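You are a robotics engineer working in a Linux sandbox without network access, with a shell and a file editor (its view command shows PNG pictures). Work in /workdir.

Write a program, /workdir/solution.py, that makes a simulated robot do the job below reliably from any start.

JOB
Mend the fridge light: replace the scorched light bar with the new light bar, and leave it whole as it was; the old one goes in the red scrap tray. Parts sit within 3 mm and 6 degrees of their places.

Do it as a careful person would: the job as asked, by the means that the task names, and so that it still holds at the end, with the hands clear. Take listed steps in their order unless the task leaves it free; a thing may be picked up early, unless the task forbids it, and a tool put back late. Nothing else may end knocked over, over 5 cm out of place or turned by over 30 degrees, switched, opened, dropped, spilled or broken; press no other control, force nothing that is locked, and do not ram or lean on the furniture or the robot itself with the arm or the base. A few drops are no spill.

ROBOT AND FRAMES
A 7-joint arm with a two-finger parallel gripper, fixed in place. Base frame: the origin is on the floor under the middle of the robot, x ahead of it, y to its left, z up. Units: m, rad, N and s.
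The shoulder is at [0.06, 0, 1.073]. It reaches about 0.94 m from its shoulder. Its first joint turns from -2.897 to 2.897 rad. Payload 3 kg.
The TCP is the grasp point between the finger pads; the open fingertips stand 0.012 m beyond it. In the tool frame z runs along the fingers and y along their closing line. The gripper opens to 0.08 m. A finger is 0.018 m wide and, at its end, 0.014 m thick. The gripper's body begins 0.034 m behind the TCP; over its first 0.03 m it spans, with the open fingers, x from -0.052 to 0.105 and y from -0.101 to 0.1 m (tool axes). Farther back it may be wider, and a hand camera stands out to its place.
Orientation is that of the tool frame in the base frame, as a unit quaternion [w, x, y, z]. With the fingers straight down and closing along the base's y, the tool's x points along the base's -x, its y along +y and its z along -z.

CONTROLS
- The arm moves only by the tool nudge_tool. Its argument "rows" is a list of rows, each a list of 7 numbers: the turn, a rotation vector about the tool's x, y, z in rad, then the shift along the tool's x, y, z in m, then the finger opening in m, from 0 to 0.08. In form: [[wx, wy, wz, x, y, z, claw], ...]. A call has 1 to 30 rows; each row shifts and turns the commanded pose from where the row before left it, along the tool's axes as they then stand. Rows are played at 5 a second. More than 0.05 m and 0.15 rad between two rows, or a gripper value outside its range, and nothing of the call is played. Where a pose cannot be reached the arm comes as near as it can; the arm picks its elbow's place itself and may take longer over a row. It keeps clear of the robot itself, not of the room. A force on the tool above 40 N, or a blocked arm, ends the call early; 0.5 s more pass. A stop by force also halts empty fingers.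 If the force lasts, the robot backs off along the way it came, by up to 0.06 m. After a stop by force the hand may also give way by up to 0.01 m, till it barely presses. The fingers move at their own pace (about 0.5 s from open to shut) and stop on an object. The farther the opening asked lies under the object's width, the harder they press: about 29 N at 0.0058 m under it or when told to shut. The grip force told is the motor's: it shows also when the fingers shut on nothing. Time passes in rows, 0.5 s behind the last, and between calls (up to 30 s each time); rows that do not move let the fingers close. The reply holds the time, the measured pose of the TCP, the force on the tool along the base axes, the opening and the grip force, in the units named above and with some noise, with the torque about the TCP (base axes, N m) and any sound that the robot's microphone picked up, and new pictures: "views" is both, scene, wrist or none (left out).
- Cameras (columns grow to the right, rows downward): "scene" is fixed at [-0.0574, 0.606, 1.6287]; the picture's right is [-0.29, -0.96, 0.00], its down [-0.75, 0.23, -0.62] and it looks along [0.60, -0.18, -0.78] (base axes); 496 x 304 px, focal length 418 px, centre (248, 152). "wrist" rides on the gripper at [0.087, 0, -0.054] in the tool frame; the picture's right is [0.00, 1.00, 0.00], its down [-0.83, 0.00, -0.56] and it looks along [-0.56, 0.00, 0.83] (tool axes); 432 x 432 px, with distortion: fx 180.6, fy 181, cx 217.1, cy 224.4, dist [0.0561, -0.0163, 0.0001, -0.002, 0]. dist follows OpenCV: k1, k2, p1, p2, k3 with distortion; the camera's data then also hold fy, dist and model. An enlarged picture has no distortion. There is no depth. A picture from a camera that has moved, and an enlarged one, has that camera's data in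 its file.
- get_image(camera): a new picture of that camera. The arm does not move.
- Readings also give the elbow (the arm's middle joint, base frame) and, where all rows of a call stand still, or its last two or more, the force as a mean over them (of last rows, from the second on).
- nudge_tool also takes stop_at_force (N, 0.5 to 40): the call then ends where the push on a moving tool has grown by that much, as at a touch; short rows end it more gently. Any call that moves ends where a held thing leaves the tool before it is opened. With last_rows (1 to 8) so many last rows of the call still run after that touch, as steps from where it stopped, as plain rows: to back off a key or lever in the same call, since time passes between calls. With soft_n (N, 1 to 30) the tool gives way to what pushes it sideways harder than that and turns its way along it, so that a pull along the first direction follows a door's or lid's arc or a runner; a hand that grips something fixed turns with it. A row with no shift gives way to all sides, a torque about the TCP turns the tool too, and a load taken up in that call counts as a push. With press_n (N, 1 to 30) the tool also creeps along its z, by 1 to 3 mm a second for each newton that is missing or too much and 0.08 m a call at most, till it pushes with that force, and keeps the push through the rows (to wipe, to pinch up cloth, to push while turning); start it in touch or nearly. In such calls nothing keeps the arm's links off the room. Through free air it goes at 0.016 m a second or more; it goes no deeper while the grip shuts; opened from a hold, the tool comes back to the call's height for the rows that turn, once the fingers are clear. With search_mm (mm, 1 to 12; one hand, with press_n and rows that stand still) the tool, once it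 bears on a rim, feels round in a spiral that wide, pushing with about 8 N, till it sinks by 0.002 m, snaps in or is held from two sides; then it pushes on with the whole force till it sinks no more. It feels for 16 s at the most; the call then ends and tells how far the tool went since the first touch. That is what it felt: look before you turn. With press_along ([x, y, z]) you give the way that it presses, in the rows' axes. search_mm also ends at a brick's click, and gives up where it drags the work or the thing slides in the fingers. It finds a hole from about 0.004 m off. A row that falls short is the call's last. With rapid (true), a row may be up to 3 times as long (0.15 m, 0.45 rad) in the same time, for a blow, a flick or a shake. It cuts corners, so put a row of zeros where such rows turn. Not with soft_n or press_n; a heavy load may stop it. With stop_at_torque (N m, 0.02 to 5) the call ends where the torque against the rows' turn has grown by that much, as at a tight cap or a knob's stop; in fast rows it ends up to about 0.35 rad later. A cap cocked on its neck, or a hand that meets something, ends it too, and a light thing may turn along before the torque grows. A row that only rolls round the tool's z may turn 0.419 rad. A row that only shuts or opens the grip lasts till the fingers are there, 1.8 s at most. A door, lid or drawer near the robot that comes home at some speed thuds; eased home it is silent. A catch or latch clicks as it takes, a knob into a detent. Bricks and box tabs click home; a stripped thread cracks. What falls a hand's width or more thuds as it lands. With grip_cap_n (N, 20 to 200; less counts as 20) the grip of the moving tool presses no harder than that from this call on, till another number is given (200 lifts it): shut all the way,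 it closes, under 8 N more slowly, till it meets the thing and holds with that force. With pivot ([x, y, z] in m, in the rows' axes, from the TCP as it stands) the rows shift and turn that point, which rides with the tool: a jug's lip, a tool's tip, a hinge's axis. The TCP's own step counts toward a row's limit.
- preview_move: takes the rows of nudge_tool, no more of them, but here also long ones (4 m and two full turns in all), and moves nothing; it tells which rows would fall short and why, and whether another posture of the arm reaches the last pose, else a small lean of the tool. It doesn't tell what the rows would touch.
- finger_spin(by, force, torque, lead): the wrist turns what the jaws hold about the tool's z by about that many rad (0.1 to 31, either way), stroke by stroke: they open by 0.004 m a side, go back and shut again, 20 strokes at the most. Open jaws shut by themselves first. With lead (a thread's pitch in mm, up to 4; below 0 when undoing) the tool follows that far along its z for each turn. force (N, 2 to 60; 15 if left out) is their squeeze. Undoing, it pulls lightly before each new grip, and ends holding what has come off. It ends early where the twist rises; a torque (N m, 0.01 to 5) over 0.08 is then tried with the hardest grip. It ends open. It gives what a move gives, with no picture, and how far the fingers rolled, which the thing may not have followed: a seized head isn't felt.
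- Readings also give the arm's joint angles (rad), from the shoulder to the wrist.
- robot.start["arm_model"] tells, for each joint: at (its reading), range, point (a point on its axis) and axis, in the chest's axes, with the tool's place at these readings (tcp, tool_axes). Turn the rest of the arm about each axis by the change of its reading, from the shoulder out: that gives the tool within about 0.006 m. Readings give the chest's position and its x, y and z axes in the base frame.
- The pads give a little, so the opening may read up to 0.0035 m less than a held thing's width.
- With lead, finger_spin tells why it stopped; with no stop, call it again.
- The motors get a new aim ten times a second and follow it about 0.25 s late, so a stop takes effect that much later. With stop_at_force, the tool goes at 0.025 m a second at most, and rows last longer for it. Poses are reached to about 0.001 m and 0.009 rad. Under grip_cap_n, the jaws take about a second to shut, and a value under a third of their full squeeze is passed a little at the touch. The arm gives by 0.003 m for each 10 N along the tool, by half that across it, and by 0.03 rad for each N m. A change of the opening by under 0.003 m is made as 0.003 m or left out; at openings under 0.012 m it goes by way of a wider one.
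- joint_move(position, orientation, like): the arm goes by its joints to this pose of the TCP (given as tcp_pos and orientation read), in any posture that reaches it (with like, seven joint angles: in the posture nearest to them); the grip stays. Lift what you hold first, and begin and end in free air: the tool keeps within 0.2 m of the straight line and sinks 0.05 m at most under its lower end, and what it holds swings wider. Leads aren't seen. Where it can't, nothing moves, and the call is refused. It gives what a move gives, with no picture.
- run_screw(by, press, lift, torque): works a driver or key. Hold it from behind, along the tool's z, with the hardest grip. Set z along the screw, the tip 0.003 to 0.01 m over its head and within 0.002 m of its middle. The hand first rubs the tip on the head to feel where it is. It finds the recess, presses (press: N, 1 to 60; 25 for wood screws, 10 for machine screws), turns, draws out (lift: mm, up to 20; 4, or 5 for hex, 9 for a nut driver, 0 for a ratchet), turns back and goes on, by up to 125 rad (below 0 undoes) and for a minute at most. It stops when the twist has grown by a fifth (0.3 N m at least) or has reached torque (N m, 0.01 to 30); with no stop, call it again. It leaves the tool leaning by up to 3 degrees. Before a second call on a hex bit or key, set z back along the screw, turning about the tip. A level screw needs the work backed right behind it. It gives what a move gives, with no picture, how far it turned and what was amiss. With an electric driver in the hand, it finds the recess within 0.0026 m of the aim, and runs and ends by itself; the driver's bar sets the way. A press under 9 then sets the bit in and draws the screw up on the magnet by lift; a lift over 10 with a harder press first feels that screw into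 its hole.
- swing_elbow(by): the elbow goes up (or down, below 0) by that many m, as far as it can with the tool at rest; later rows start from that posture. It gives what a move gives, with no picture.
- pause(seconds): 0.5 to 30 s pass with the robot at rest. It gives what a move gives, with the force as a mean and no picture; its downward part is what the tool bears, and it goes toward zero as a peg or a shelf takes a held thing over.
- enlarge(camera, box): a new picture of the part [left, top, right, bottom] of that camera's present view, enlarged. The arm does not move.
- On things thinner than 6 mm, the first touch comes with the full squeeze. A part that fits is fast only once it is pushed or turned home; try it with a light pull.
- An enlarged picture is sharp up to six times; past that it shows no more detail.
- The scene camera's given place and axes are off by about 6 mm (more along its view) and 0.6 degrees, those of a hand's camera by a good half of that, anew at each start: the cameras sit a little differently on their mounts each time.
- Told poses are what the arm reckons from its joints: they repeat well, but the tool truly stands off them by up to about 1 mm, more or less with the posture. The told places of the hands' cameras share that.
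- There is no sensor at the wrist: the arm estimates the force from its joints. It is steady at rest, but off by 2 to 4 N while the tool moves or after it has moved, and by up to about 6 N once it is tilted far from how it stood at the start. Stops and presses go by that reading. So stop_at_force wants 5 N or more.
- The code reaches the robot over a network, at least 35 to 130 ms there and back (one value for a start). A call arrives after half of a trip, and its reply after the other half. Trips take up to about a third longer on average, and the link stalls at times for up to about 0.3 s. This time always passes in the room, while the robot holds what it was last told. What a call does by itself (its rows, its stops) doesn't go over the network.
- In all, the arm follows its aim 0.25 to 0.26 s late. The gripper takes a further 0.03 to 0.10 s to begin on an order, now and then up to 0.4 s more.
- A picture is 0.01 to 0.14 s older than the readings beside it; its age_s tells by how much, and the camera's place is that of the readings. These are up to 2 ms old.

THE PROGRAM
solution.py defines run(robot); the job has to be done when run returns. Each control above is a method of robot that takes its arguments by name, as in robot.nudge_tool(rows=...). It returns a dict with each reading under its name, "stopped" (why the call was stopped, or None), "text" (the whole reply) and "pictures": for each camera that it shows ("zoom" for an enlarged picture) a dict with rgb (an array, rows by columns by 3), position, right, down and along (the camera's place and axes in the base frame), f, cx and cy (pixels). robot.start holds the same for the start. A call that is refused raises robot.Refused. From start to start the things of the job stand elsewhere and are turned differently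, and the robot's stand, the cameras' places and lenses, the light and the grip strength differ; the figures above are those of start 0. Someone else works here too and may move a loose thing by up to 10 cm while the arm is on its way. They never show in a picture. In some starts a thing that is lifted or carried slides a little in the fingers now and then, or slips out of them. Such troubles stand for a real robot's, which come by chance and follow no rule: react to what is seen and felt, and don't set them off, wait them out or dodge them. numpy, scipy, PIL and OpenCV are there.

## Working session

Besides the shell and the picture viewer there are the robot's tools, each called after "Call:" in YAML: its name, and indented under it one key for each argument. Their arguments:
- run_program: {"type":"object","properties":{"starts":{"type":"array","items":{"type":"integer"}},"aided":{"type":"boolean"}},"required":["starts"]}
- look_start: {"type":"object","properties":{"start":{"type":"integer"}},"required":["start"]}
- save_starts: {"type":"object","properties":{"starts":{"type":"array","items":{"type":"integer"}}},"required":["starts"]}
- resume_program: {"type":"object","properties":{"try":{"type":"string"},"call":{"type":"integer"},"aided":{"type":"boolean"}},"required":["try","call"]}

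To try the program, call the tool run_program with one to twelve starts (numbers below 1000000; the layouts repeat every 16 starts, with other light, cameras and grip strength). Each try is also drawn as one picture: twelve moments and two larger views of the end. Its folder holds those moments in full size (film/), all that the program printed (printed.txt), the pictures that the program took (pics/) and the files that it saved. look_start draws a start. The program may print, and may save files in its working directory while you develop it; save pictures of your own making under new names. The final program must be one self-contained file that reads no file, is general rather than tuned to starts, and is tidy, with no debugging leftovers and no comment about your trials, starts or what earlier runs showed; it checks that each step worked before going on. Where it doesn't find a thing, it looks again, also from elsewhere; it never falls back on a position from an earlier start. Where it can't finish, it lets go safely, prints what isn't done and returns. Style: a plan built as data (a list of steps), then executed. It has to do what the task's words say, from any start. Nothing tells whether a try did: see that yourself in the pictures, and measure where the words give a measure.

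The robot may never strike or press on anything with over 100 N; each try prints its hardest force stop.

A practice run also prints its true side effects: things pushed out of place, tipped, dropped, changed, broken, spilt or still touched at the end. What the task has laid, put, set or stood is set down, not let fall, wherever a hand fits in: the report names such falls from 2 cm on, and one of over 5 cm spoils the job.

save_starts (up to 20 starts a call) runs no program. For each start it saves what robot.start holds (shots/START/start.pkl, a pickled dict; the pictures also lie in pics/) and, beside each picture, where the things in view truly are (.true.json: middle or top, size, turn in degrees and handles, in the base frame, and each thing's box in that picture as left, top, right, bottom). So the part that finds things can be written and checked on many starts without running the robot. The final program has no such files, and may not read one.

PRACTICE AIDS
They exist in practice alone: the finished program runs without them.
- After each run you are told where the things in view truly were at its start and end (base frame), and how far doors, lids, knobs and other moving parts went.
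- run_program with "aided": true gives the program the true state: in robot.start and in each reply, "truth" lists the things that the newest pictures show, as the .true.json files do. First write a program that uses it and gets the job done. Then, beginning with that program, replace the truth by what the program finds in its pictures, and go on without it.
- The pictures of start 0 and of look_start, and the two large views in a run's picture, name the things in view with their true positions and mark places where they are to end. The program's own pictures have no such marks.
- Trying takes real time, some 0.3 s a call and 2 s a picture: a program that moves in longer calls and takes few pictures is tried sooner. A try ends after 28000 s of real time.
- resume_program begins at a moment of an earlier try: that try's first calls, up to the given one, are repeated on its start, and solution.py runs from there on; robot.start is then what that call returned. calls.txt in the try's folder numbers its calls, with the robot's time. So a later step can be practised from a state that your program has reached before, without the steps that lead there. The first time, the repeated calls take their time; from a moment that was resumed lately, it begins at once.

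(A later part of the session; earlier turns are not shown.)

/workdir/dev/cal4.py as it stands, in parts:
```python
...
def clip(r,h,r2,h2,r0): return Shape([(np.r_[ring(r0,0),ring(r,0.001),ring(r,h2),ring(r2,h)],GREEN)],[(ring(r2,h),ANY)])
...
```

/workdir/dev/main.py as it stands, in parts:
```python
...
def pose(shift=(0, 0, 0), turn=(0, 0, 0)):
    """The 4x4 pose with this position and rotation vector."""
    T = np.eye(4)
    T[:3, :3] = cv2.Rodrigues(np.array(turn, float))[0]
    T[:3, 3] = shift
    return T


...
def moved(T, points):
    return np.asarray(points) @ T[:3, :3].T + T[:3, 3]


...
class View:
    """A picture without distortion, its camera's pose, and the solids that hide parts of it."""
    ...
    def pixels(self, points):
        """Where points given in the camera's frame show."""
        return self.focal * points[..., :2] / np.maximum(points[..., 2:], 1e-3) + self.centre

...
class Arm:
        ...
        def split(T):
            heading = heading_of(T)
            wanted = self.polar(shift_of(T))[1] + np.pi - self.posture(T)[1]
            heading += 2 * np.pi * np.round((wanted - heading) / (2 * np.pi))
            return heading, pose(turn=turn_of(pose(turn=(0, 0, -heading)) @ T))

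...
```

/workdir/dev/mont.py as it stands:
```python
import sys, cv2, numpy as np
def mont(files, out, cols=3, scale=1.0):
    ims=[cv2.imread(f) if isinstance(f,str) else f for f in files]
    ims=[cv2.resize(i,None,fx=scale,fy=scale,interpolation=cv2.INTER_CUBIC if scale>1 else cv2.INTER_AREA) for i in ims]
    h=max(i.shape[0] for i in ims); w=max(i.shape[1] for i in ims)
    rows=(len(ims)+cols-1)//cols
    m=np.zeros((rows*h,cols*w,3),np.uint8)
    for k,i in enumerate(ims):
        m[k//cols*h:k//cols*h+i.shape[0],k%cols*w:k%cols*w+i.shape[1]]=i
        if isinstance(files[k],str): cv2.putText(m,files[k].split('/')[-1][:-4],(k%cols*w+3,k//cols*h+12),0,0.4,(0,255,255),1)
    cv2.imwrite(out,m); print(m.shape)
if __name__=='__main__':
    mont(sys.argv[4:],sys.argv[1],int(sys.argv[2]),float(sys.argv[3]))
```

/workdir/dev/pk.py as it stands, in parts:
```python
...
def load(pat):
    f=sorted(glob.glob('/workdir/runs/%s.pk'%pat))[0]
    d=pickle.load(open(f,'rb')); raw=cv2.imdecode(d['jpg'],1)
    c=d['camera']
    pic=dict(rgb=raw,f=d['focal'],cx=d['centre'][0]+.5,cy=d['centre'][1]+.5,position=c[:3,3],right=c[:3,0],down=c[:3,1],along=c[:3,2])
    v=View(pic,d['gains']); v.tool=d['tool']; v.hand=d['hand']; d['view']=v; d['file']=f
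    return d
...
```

View /workdir/pics/m1.png

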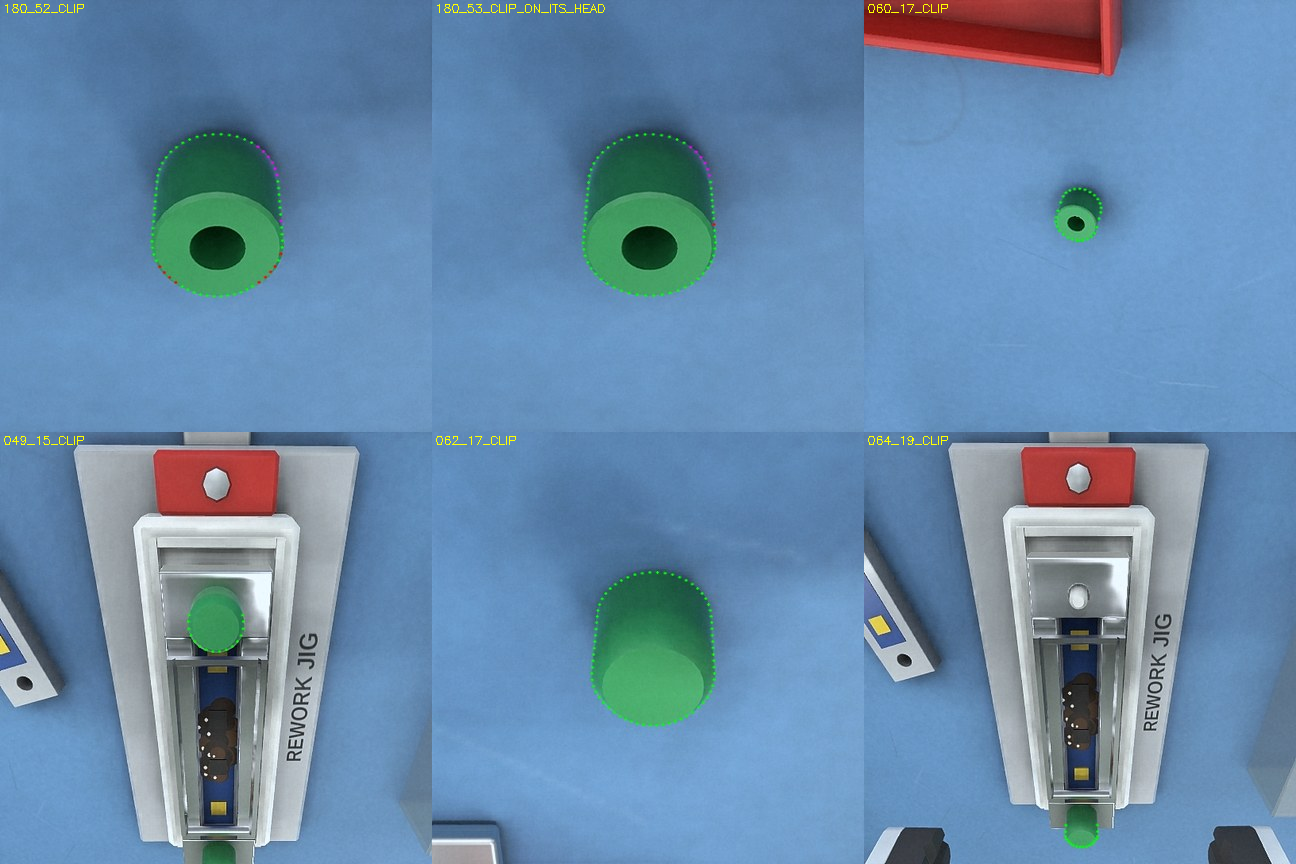

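```bash
cd /workdir && ls runs/019_start35/film | head -20; grep -h "press_n': \(27\|30\)" runs/01[0-9]*/log.txt | grep -c snap; grep "press_n': \(27\|30\)" runs/01[0-9]*/log.txt | grep -v snap | cut -c1-200; grep -h snap runs/01[0-9]*/log.txt | grep -v "press_n': \(27\|30\)" | cut -c1-200
```

```text
00_0s.png
01_31s.png
02_48s.png
03_73s.png
04_90s.png
05_118s.png
06_140s.png
07_175s.png
08_224s.png
09_278s.png
10_331s.png
11_391s.png
16
runs/019_start15/log.txt:  #221 t334.6 n6 {'press_n': 27} at -3.0 0.7 69.2 | -6 6 6  err -1.1 0.8 -0.2 | -6 3 5  F [-5.0, -5.8, 27.9] w50.4/0 g33 q7 -0.54  
runs/019_start15/log.txt:  #222 t336.4 n6 {'press_n': 30} at -3.0 0.6 69.2 | -1 7 5  err -1.9 1.5 -0.2 | -1 5 4  F [-3.2, -4.1, 29.3] w50.4/0 g33 q7 -0.54  
runs/019_start15/log.txt:  #223 t338.2 n6 {'press_n': 30} at -3.0 0.6 69.2 | 0 8 5  err -2.6 1.9 -0.2 | -0 6 4  F [-1.8, -2.7, 30.9] w50.4/0 g32 q7 -0.54  
  #196 t262.4 n6 {'press_n': 28} at -55.9 0.2 72.7 | 3 3 -2  err -0.3 0.5 -1.5 | 3 3 -2  F [-2.2, -11.1, 27.3] w15.1/0 g36 q7 -0.83  ['heard: snap']
  #212 t283.1 n6 {'press_n': 28} at 55.9 0.1 69.7 | 1 -2 1  err -0.1 0.4 -1.3 | 1 0 1  F [-2.4, -10.2, 28.7] w15.1/0 g36 q7 -0.95  ['heard: snap']
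  #272 t355.2 n6 {'press_n': 28} at -0.0 0.2 66.5 | 6 2 -1  err 0.2 0.6 -1.5 | 5 3 -1  F [-1.8, -9.4, 27.5] w50.4/0 g36 q7 -0.85  ['heard: snap']
  #167 t242.4 n6 {'press_n': 28} at -57.1 -0.4 71.6 | 4 2 0  err -1.0 0.3 -1.8 | 4 4 0  F [-7.5, -9.7, 27.4] w15.3/0 g29 q7 -0.99  ['heard: snap']
  #183 t263.6 n6 {'press_n': 28} at 54.9 -0.7 71.7 | 6 0 1  err -1.4 0.1 -2.1 | 7 2 1  F [-9.4, -9.3, 26.6] w15.3/0 g29 q7 -1.13  ['heard: snap']
  #214 t301.9 n6 {'press_n': 28} at 0.2 -0.5 66.2 | -3 1 -2  err -0.4 0.2 -1.1 | -3 -1 -2  F [-5.3, -11.7, 28.6] w50.4/0 g29 q7 -1.06  ['heard: snap']
  #170 t250.4 n6 {'press_n': 28} at -56.5 -0.4 71.6 | 6 7 3  err -1.1 0.2 -1.5 | 6 5 3  F [-4.3, -13.2, 27.8] w15.1/0 g33 q7 -0.84  ['heard: snap']
  #186 t272.6 n6 {'press_n': 28} at 57.2 -0.2 71.1 | 7 3 3  err -0.8 0.3 -1.6 | 8 1 3  F [-3.8, -12.8, 27.4] w15.0/0 g33 q7 -0.93  ['heard: snap']
  #217 t312.2 n6 {'press_n': 28} at 0.1 -0.6 66.4 | 2 -4 1  err -0.7 0.0 -1.3 | 1 2 1  F [-4.2, -10.6, 27.5] w50.4/0 g33 q7 -0.86  ['heard: snap']
  #164 t230.1 n6 {'press_n': 28} at -56.3 -0.5 71.3 | 1 4 -5  err -0.5 -0.7 -1.2 | 2 1 -5  F [-12.6, -9.9, 27.9] w15.2/0 g32 q7 -0.71  ['heard: snap']
  #180 t249.9 n6 {'press_n': 28} at 55.1 -0.3 71.4 | 3 0 1  err -1.0 -0.5 -1.8 | 3 0 1  F [-12.1, -7.1, 27.8] w15.2/0 g32 q7 -0.80  ['heard: snap']
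  #211 t288.3 n6 {'press_n': 28} at -0.7 -0.6 67.1 | -1 4 1  err -0.5 -0.9 -3.1 | -1 -1 1  F [-13.5, -10.5, 26.7] w50.3/0 g32 q7 -0.75  ['heard: snap']
  #165 t230.0 n6 {'press_n': 28} at -56.8 -0.4 71.5 | 6 7 1  err -0.7 -0.0 -1.3 | 6 6 1  F [-4.3, -13.1, 27.1] w15.0/0 g32 q7 -0.82  ['heard: snap']
  #181 t251.5 n6 {'press_n': 28} at 56.0 -0.1 71.4 | 6 2 2  err -0.1 0.2 -2.4 | 6 1 2  F [-4.7, -9.7, 27.1] w15.0/0 g32 q7 -0.91  ['heard: snap']
  #212 t289.5 n6 {'press_n': 28} at 0.3 -0.6 66.1 | -3 1 -1  err -0.5 -0.2 -1.4 | -3 3 -1  F [-2.1, -9.1, 27.6] w50.4/0 g32 q7 -0.85  ['heard: snap']
  #161 t230.0 n6 {'press_n': 28} at -56.1 0.1 71.2 | 11 5 -3  err -0.5 0.4 -1.3 | 11 4 -3  F [-0.7, -13.1, 28.5] w15.2/0 g35 q7 -0.70  ['heard: snap']
  #177 t251.4 n6 {'press_n': 28} at 55.4 0.2 69.8 | 6 2 2  err -0.6 0.4 -1.8 | 6 2 2  F [-1.9, -13.4, 28.0] w15.2/0 g36 q7 -0.78  ['heard: snap']
  #208 t290.9 n6 {'press_n': 28} at 0.2 0.2 66.1 | 0 0 -3  err 0.1 0.5 -1.3 | 0 3 -3  F [-1.9, -12.8, 27.8] w50.5/0 g36 q7 -0.73  ['heard: snap']
  #156 t213.3 n6 {'press_n': 28} at -56.0 -0.5 72.0 | 2 1 -3  err -0.0 -0.6 -1.4 | 2 3 -3  F [1.7, -12.3, 28.0] w15.2/0 g33 q7 -0.56  ['heard: snap']
  #177 t237.1 n6 {'press_n': 28} at 56.0 -0.9 72.2 | 1 -2 1  err -0.3 -1.0 -1.0 | 2 -2 1  F [-2.0, -13.4, 28.8] w15.2/0 g34 q7 -0.67  ['heard: snap']
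  #161 t228.1 n6 {'press_n': 28} at -56.0 -0.0 71.7 | 1 3 0  err -0.6 -0.7 -1.2 | 1 4 0  F [-2.8, -13.2, 27.7] w15.0/0 g42 q7 -0.52  ['heard: snap']
  #177 t248.8 n6 {'press_n': 28} at 55.3 0.0 71.2 | -2 -1 1  err 0.4 -0.7 -1.2 | -2 0 1  F [-3.4, -13.7, 29.8] w15.0/0 g43 q7 -0.61  ['heard: snap']
  #208 t288.8 n6 {'press_n': 28} at 0.5 0.0 66.7 | 5 -2 -1  err 1.1 -0.7 -2.7 | 5 -1 -1  F [-1.6, -15.0, 27.8] w50.4/0 g42 q7 -0.54  ['heard: snap']
  #161 t234.0 n6 {'press_n': 28} at -56.8 0.3 72.1 | -1 2 -1  err -0.2 -0.5 -1.3 | -1 2 -1  F [-6.2, -15.6, 27.7] w15.1/0 g39 q7 -0.97  ['heard: snap']
  #171 t267.2 n6 {'press_n': 28} at -55.6 0.1 72.2 | 6 0 0  err -0.3 0.6 -1.3 | 6 2 0  F [-1.8, -14.8, 27.4] w15.2/0 g39 q7 -1.01  ['heard: snap']
  #187 t288.5 n6 {'press_n': 28} at 56.2 0.5 71.8 | 5 4 0  err -0.2 1.0 -1.4 | 5 6 0  F [-4.2, -11.7, 28.5] w15.2/0 g40 q7 -1.12  ['heard: snap']
  #218 t328.2 n6 {'press_n': 28} at 0.6 0.3 66.4 | 4 -0 0  err -0.2 0.8 -3.2 | 4 1 -0  F [-3.9, -12.1, 28.6] w50.3/0 g40 q7 -1.03  ['heard: snap']
  #151 t221.7 n6 {'press_n': 28} at -56.4 0.2 71.5 | 3 8 -2  err -0.5 0.7 -1.9 | 3 8 -2  F [-5.7, -8.3, 28.1] w15.1/0 g34 q7 -0.68  ['heard: snap']
  #172 t249.5 n6 {'press_n': 28} at 56.7 -0.1 71.4 | 3 6 -2  err -0.1 0.5 -1.3 | 4 6 -2  F [-5.3, -9.1, 29.0] w15.0/0 g34 q7 -0.80  ['heard: snap']
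  #203 t289.1 n6 {'press_n': 28} at 0.0 0.1 65.6 | 1 1 -0  err -0.4 0.7 -1.5 | 1 2 -1  F [-5.3, -6.6, 27.5] w50.4/0 g34 q7 -0.71  ['heard: snap']
  #207 t330.8 n6 {'press_n': 28} at -56.2 0.2 71.4 | 9 -1 0  err 0.3 0.2 -1.6 | 9 7 -1  F [1.1, -15.8, 28.3] w15.2/0 g35 q7 -0.82  ['heard: snap']
  #223 t356.5 n6 {'press_n': 28} at 55.3 -0.4 71.6 | 9 -5 1  err -0.3 -0.4 -1.4 | 9 4 -1  F [-4.6, -15.0, 27.3] w15.2/0 g35 q7 -0.87  ['heard: snap']
  #261 t411.8 n6 {'press_n': 28} at -0.6 -0.2 65.4 | -3 12 -2  err 0.3 1.8 -3.0 | -3 9 -2  F [1.4, -9.9, 28.4] w50.5/0 g35 q7 -0.83  ['heard: snap']
  #153 t244.7 n6 {'press_n': 28} at -55.8 -0.2 71.6 | 7 9 -1  err 0.3 -0.1 -1.4 | 7 6 -0  F [-6.3, -21.9, 28.6] w15.1/0 g39 q7 -0.98  ['heard: snap']
  #169 t270.1 n6 {'press_n': 28} at 54.4 -0.4 71.3 | 7 3 -2  err 0.2 0.2 -1.3 | 7 8 -3  F [-6.6, -15.9, 27.5] w14.8/0 g39 q7 -1.06  ['heard: snap']
  #200 t314.2 n6 {'press_n': 28} at -0.6 0.2 66.9 | -4 5 -3  err 1.1 2.3 -1.5 | -4 2 -3  F [1.2, -11.7, 28.1] w50.5/0 g39 q7 -0.99  ['heard: snap']
  #151 t229.8 n6 {'press_n': 28} at -55.9 -0.2 71.5 | 1 -8 -1  err -0.4 0.1 -1.3 | 1 3 -1  F [-0.1, -13.0, 28.3] w14.9/0 g42 q7 -0.69  ['heard: snap']
  #167 t252.0 n6 {'press_n': 28} at 55.1 -0.3 72.4 | 6 -19 -0  err -0.4 0.0 -1.1 | 6 -1 -1  F [-3.0, -11.0, 29.7] w15.1/0 g42 q7 -0.76  ['heard: snap']
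  #198 t296.6 n6 {'press_n': 28} at -0.2 -0.2 66.3 | -2 -1 -2  err 0.4 0.0 -1.2 | -2 1 -2  F [-1.7, -12.1, 28.0] w50.5/0 g41 q7 -0.73  ['heard: snap']
  #151 t247.3 n6 {'press_n': 28} at -56.2 0.2 72.1 | 4 -0 -4  err 0.3 -0.1 -1.2 | 4 5 -1  F [-3.7, -13.5, 26.8] w15.2/0 g44 q7 -0.82  ['heard: snap']
  #167 t270.2 n6 {'press_n': 28} at 55.5 0.1 71.8 | 1 -8 -8  err 0.5 0.1 -1.2 | 1 2 -5  F [-6.3, -15.5, 28.3] w15.2/0 g44 q7 -0.93  ['heard: snap']
  #198 t315.7 n6 {'press_n': 28} at 0.3 0.1 66.2 | -3 1 -0  err 0.6 -0.1 -1.2 | -3 -0 3  F [-4.9, -14.0, 27.2] w50.4/0 g44 q7 -0.89  ['heard: snap']
  #151 t237.3 n6 {'press_n': 28} at -56.2 -0.1 71.4 | 6 6 4  err -0.7 -0.1 -1.1 | 6 15 3  F [-7.2, -8.7, 28.8] w14.9/0 g33 q7 -0.50  ['heard: snap']
  #167 t259.0 n6 {'press_n': 28} at 56.5 0.3 71.4 | 4 1 -2  err 0.9 0.1 -1.3 | 4 8 -3  F [-9.1, -8.6, 29.6] w15.1/0 g33 q7 -0.64  ['heard: snap']
  #198 t301.9 n6 {'press_n': 28} at -0.5 -0.0 66.6 | 1 4 6  err 0.5 -0.2 -1.2 | 1 2 5  F [-10.1, -9.4, 26.8] w50.4/0 g32 q7 -0.55  ['heard: snap']
  #158 t254.1 n6 {'press_n': 28} at -56.4 0.2 71.9 | -1 8 -3  err 0.1 -0.1 -1.5 | -1 -1 -2  F [-3.9, -16.5, 27.1] w15.2/0 g39 q7 -0.82  ['heard: snap']
  #174 t277.0 n6 {'press_n': 28} at 55.5 0.0 71.8 | 5 -11 -2  err 0.3 -0.1 -1.8 | 5 3 0  F [-4.4, -15.5, 27.9] w15.2/0 g38 q7 -0.86  ['heard: snap']
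  #210 t336.5 n6 {'press_n': 28} at -0.3 -0.0 66.9 | 1 3 -1  err 0.7 -0.2 -1.1 | 1 0 0  F [-3.5, -16.9, 25.6] w50.4/0 g39 q7 -0.83  ['heard: snap']
  #151 t240.3 n6 {'press_n': 28} at -56.3 0.4 71.2 | 5 -11 -6  err 0.1 0.0 -1.1 | 5 1 -1  F [-0.3, -14.1, 28.9] w15.0/0 g31 q7 -0.70  ['heard: snap']
  #167 t262.6 n6 {'press_n': 28} at 55.6 -0.2 71.7 | 8 -8 -2  err 0.3 0.1 -1.0 | 8 3 1  F [-2.7, -13.0, 27.4] w15.0/0 g32 q7 -0.77  ['heard: snap']
  #198 t305.9 n6 {'press_n': 28} at -0.2 0.4 66.9 | -1 8 -1  err 0.4 0.2 -1.1 | -1 1 3  F [0.0, -18.3, 28.5] w50.3/0 g31 q7 -0.73  ['heard: snap']
  #151 t238.0 n6 {'press_n': 28} at -56.5 0.2 71.4 | 6 2 -1  err -0.5 0.3 -1.9 | 6 0 -2  F [-3.6, -13.7, 27.2] w15.1/0 g39 q7 -0.83  ['heard: snap']
  #167 t260.1 n6 {'press_n': 28} at 54.8 0.3 71.4 | 3 -1 0  err -0.4 0.3 -2.1 | 3 6 0  F [-5.5, -7.3, 27.2] w15.1/0 g39 q7 -0.95  ['heard: snap']
  #205 t314.5 n6 {'press_n': 28} at -0.3 0.2 66.4 | 0 0 0  err -0.3 0.1 -1.4 | 0 5 0  F [-5.0, -11.4, 27.3] w50.4/0 g39 q7 -0.89  ['heard: snap']
  #151 t251.4 n6 {'press_n': 28} at -56.6 -0.1 71.6 | 8 6 7  err -0.7 0.1 -1.5 | 9 15 7  F [-7.7, -9.2, 28.7] w15.0/0 g44 q7 -0.40  ['heard: snap']
  #167 t273.4 n6 {'press_n': 28} at 55.7 0.0 72.6 | 8 -11 -6  err 0.5 0.1 -1.2 | 8 -0 -6  F [-6.2, -6.7, 28.1] w15.0/0 g44 q7 -0.50  ['heard: snap']
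  #198 t317.0 n6 {'press_n': 28} at -0.4 -0.1 66.7 | -0 -0 -3  err 0.8 -0.1 -0.9 | -0 -3 -3  F [-5.5, -11.3, 28.1] w50.4/0 g44 q7 -0.43  ['heard: snap']
  #165 t277.9 n6 {'press_n': 28} at -56.5 0.2 71.3 | 6 -10 -5  err -1.0 -0.0 -1.3 | 6 3 -1  F [-6.4, -10.0, 27.8] w15.0/0 g39 q7 -1.06  ['heard: snap']
  #181 t300.9 n6 {'press_n': 28} at 55.9 0.0 71.9 | 2 -16 -2  err -0.9 0.5 -1.1 | 2 6 2  F [-7.8, -9.6, 27.3] w15.0/0 g39 q7 -1.19  ['heard: snap']
  #212 t345.7 n6 {'press_n': 28} at -0.2 0.1 66.4 | -6 -2 -0  err -0.8 0.1 -1.4 | -6 2 4  F [-6.5, -11.8, 26.8] w50.3/0 g41 q7 -1.11  ['heard: snap']
  #165 t272.3 n6 {'press_n': 28} at -56.1 -0.0 71.6 | 3 3 5  err -0.4 0.2 -1.7 | 3 6 3  F [-2.5, -15.7, 27.2] w15.1/0 g28 q7 -0.83  ['heard: snap']
  #181 t295.6 n6 {'press_n': 28} at 56.0 0.4 71.5 | 4 -9 1  err -0.3 0.2 -2.1 | 4 -2 1  F [-3.7, -12.3, 27.5] w15.1/0 g28 q7 -0.91  ['heard: snap']
  #212 t341.3 n6 {'press_n': 28} at -0.2 0.0 66.3 | -4 0 0  err 0.2 0.0 -0.9 | -5 -0 -1  F [-1.6, -16.2, 27.4] w50.4/0 g27 q7 -0.85  ['heard: snap']
  #151 t233.3 n6 {'press_n': 28} at -56.1 0.0 72.1 | 4 -5 1  err -0.2 0.2 -1.3 | 4 -3 1  F [-3.5, -14.5, 28.2] w15.0/0 g42 q7 -1.02  ['heard: snap']
  #167 t254.8 n6 {'press_n': 28} at 55.7 -0.1 72.5 | 4 -0 0  err 0.5 0.3 -1.2 | 4 -3 1  F [-4.2, -12.3, 27.2] w15.2/0 g42 q7 -1.17  ['heard: snap']
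  #198 t297.9 n6 {'press_n': 28} at -0.5 -0.1 67.1 | -3 1 -3  err 0.3 0.3 -1.1 | -3 1 -3  F [-4.3, -14.1, 29.0] w50.4/0 g42 q7 -1.06  ['heard: snap']
  #151 t234.0 n6 {'press_n': 28} at -56.3 -0.1 71.4 | 4 -7 -1  err 0.3 0.4 -1.4 | 4 -0 -3  F [-10.8, -9.6, 27.7] w15.2/0 g28 q7 -0.72  ['heard: snap']
  #167 t256.5 n6 {'press_n': 28} at 55.6 0.0 71.6 | 6 -3 6  err 0.4 0.1 -1.5 | 6 5 4  F [-12.3, -7.8, 29.2] w15.2/0 g28 q7 -0.81  ['heard: snap']
  #198 t299.8 n6 {'press_n': 28} at -0.2 -0.4 66.5 | -3 -0 3  err 0.8 0.0 -1.4 | -3 3 1  F [-12.3, -9.9, 28.0] w50.4/0 g28 q7 -0.76  ['heard: snap']
```

View /workdir/runs/019_start35/film.png

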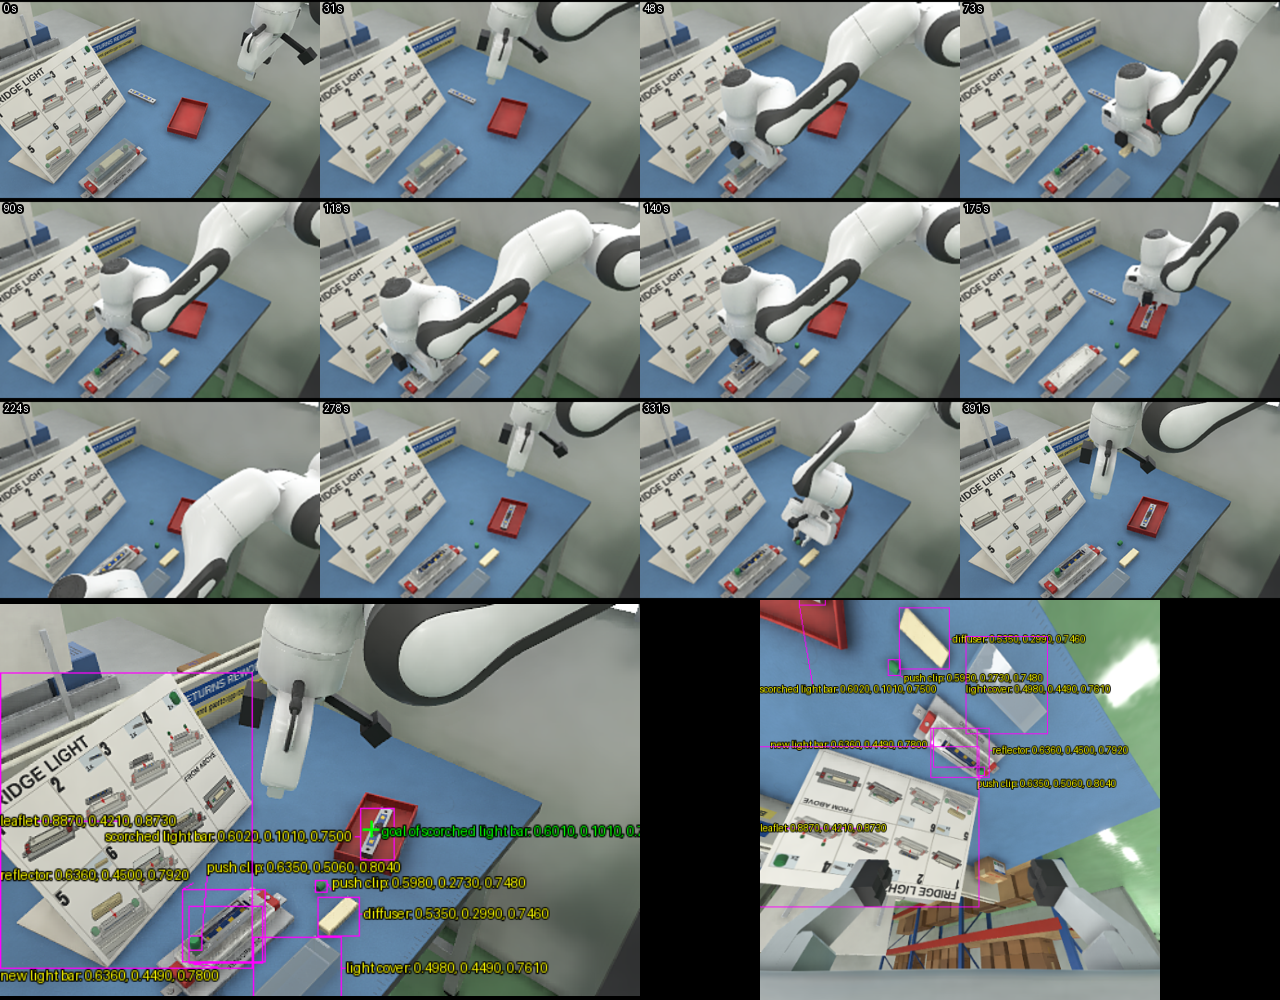

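```bash
cd /workdir && ls shots | head -30; ls runs/019_start35/pics | head -4; tail -4 runs/019_start35/calls.txt | cut -c1-300; python3 -c "
from PIL import Image
print(Image.open('runs/019_start35/film/11_391s.png').size)"
cat > dev/hand.py <<'E'
import sys,pickle,glob
sys.path.insert(0,'/workdir/dev')
from main import *
from mont import mont
ims=[]
for s in sys.argv[1:]:
    st=pickle.load(open('shots/%s/start.pkl'%s,'rb')); p=st['pictures']['scene']
    w,x,y,z=st['orientation']; T=pose(st['tcp_pos'],Rotation.from_quat([x,y,z,w]).as_rotvec())
    v=View(p,np.ones(3,np.float32)); S=5
    im=cv2.resize(p['rgb'][:,:,::-1],None,fx=S,fy=S,interpolation=cv2.INTER_CUBIC)
    def px(P): return ((v.pixels(moved(inv(v.camera)@T,P))+.5)*S).astype(int)
    for xx in np.arange(-0.1,0.151,0.025):
        a=px([(xx,0,0),(xx,0,-0.15)]); cv2.line(im,tuple(a[0].tolist()),tuple(a[1].tolist()),(0,255,255) if abs(xx)>1e-6 else (0,0,255),1)
    for zz in np.arange(0,0.151,0.025):
        a=px([(-0.1,0,-zz),(0.15,0,-zz)]); cv2.line(im,tuple(a[0].tolist()),tuple(a[1].tolist()),(0,255,255),1)
    c=px([(0.02,0,-0.06)])[0]; print(s,c/S, (inv(T)@v.camera)[:3,3])
    x0,y0=np.clip(c-(350,300),0,np.array(im.shape[1::-1])-(700,600)); ims.append(im[y0:y0+600,x0:x0+700].copy())
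mont(ims,'pics/m1.png',2)
E
python3 - <<'E'
import sys,pickle,glob
sys.path.insert(0,'/workdir/dev')
from main import *
for f in sorted(glob.glob('/workdir/shots/*/start.pkl')):
    st=pickle.load(open(f,'rb')); p=st['pictures']['scene']
    w,x,y,z=st['orientation']; T=pose(st['tcp_pos'],Rotation.from_quat([x,y,z,w]).as_rotvec())
    v=View(p,np.ones(3,np.float32)); print(f.split('/')[-2], v.pixels(moved(inv(v.camera)@T,[(0,0,-0.06)])).round(), (inv(T)@v.camera)[:3,3].round(2), end='; ')
E
```

```text
0
1
10
11
12
13
14
15
2
3
4
5
6
7
8
9
000_scene.json
000_scene.png
000_wrist.json
000_wrist.png
218 382.5 s nudge_tool
219 382.6 s enlarge
220 389.6 s nudge_tool
221 391.4 s nudge_tool
(640, 400)
0 [[440.  61.]] [ 0.48  0.52 -0.56]; 1 [[192.  56.]] [-0.02 -0.52 -0.03]; 10 [[423. 101.]] [ 0.63  0.21 -0.37]; 11 [[289.  36.]] [ 0.47  0.9  -0.4 ]; 12 [[429.  93.]] [ 0.41  0.5  -0.56]; 13 [[404.  38.]] [ 0.79  0.52 -0.59]; 14 [[392.  22.]] [ 0.64  0.46 -0.5 ]; 15 [[301.  74.]] [ 0.36  0.6  -0.39]; 2 [[367.  16.]] [ 0.76  0.46 -0.39]; 3 [[341.  47.]] [ 0.34  0.54 -0.24]; 4 [[450.  59.]] [ 0.71  0.18 -0.37]; 5 [[355. 107.]] [ 0.37  0.27 -0.68]; 6 [[322. 115.]] [ 0.45  0.08 -0.44]; 7 [[306.  18.]] [ 0.8   0.28 -0.48]; 8 [[364.  22.]] [ 0.89  0.28 -0.3 ]; 9 [[439.  42.]] [ 0.67  0.57 -0.57]; 
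```

```bash
cd /workdir && python3 dev/hand.py 1 15 3 11
```

```text
1 [176.2  56.2] [-0.01966676 -0.5236     -0.03336073]
15 [310.4  78. ] [ 0.3603  0.597  -0.3926]
3 [352.6  49.8] [ 0.3433  0.5438 -0.2366]
11 [296.6  37.8] [ 0.46949173  0.89986361 -0.39506361]
(1200, 1400, 3)
```

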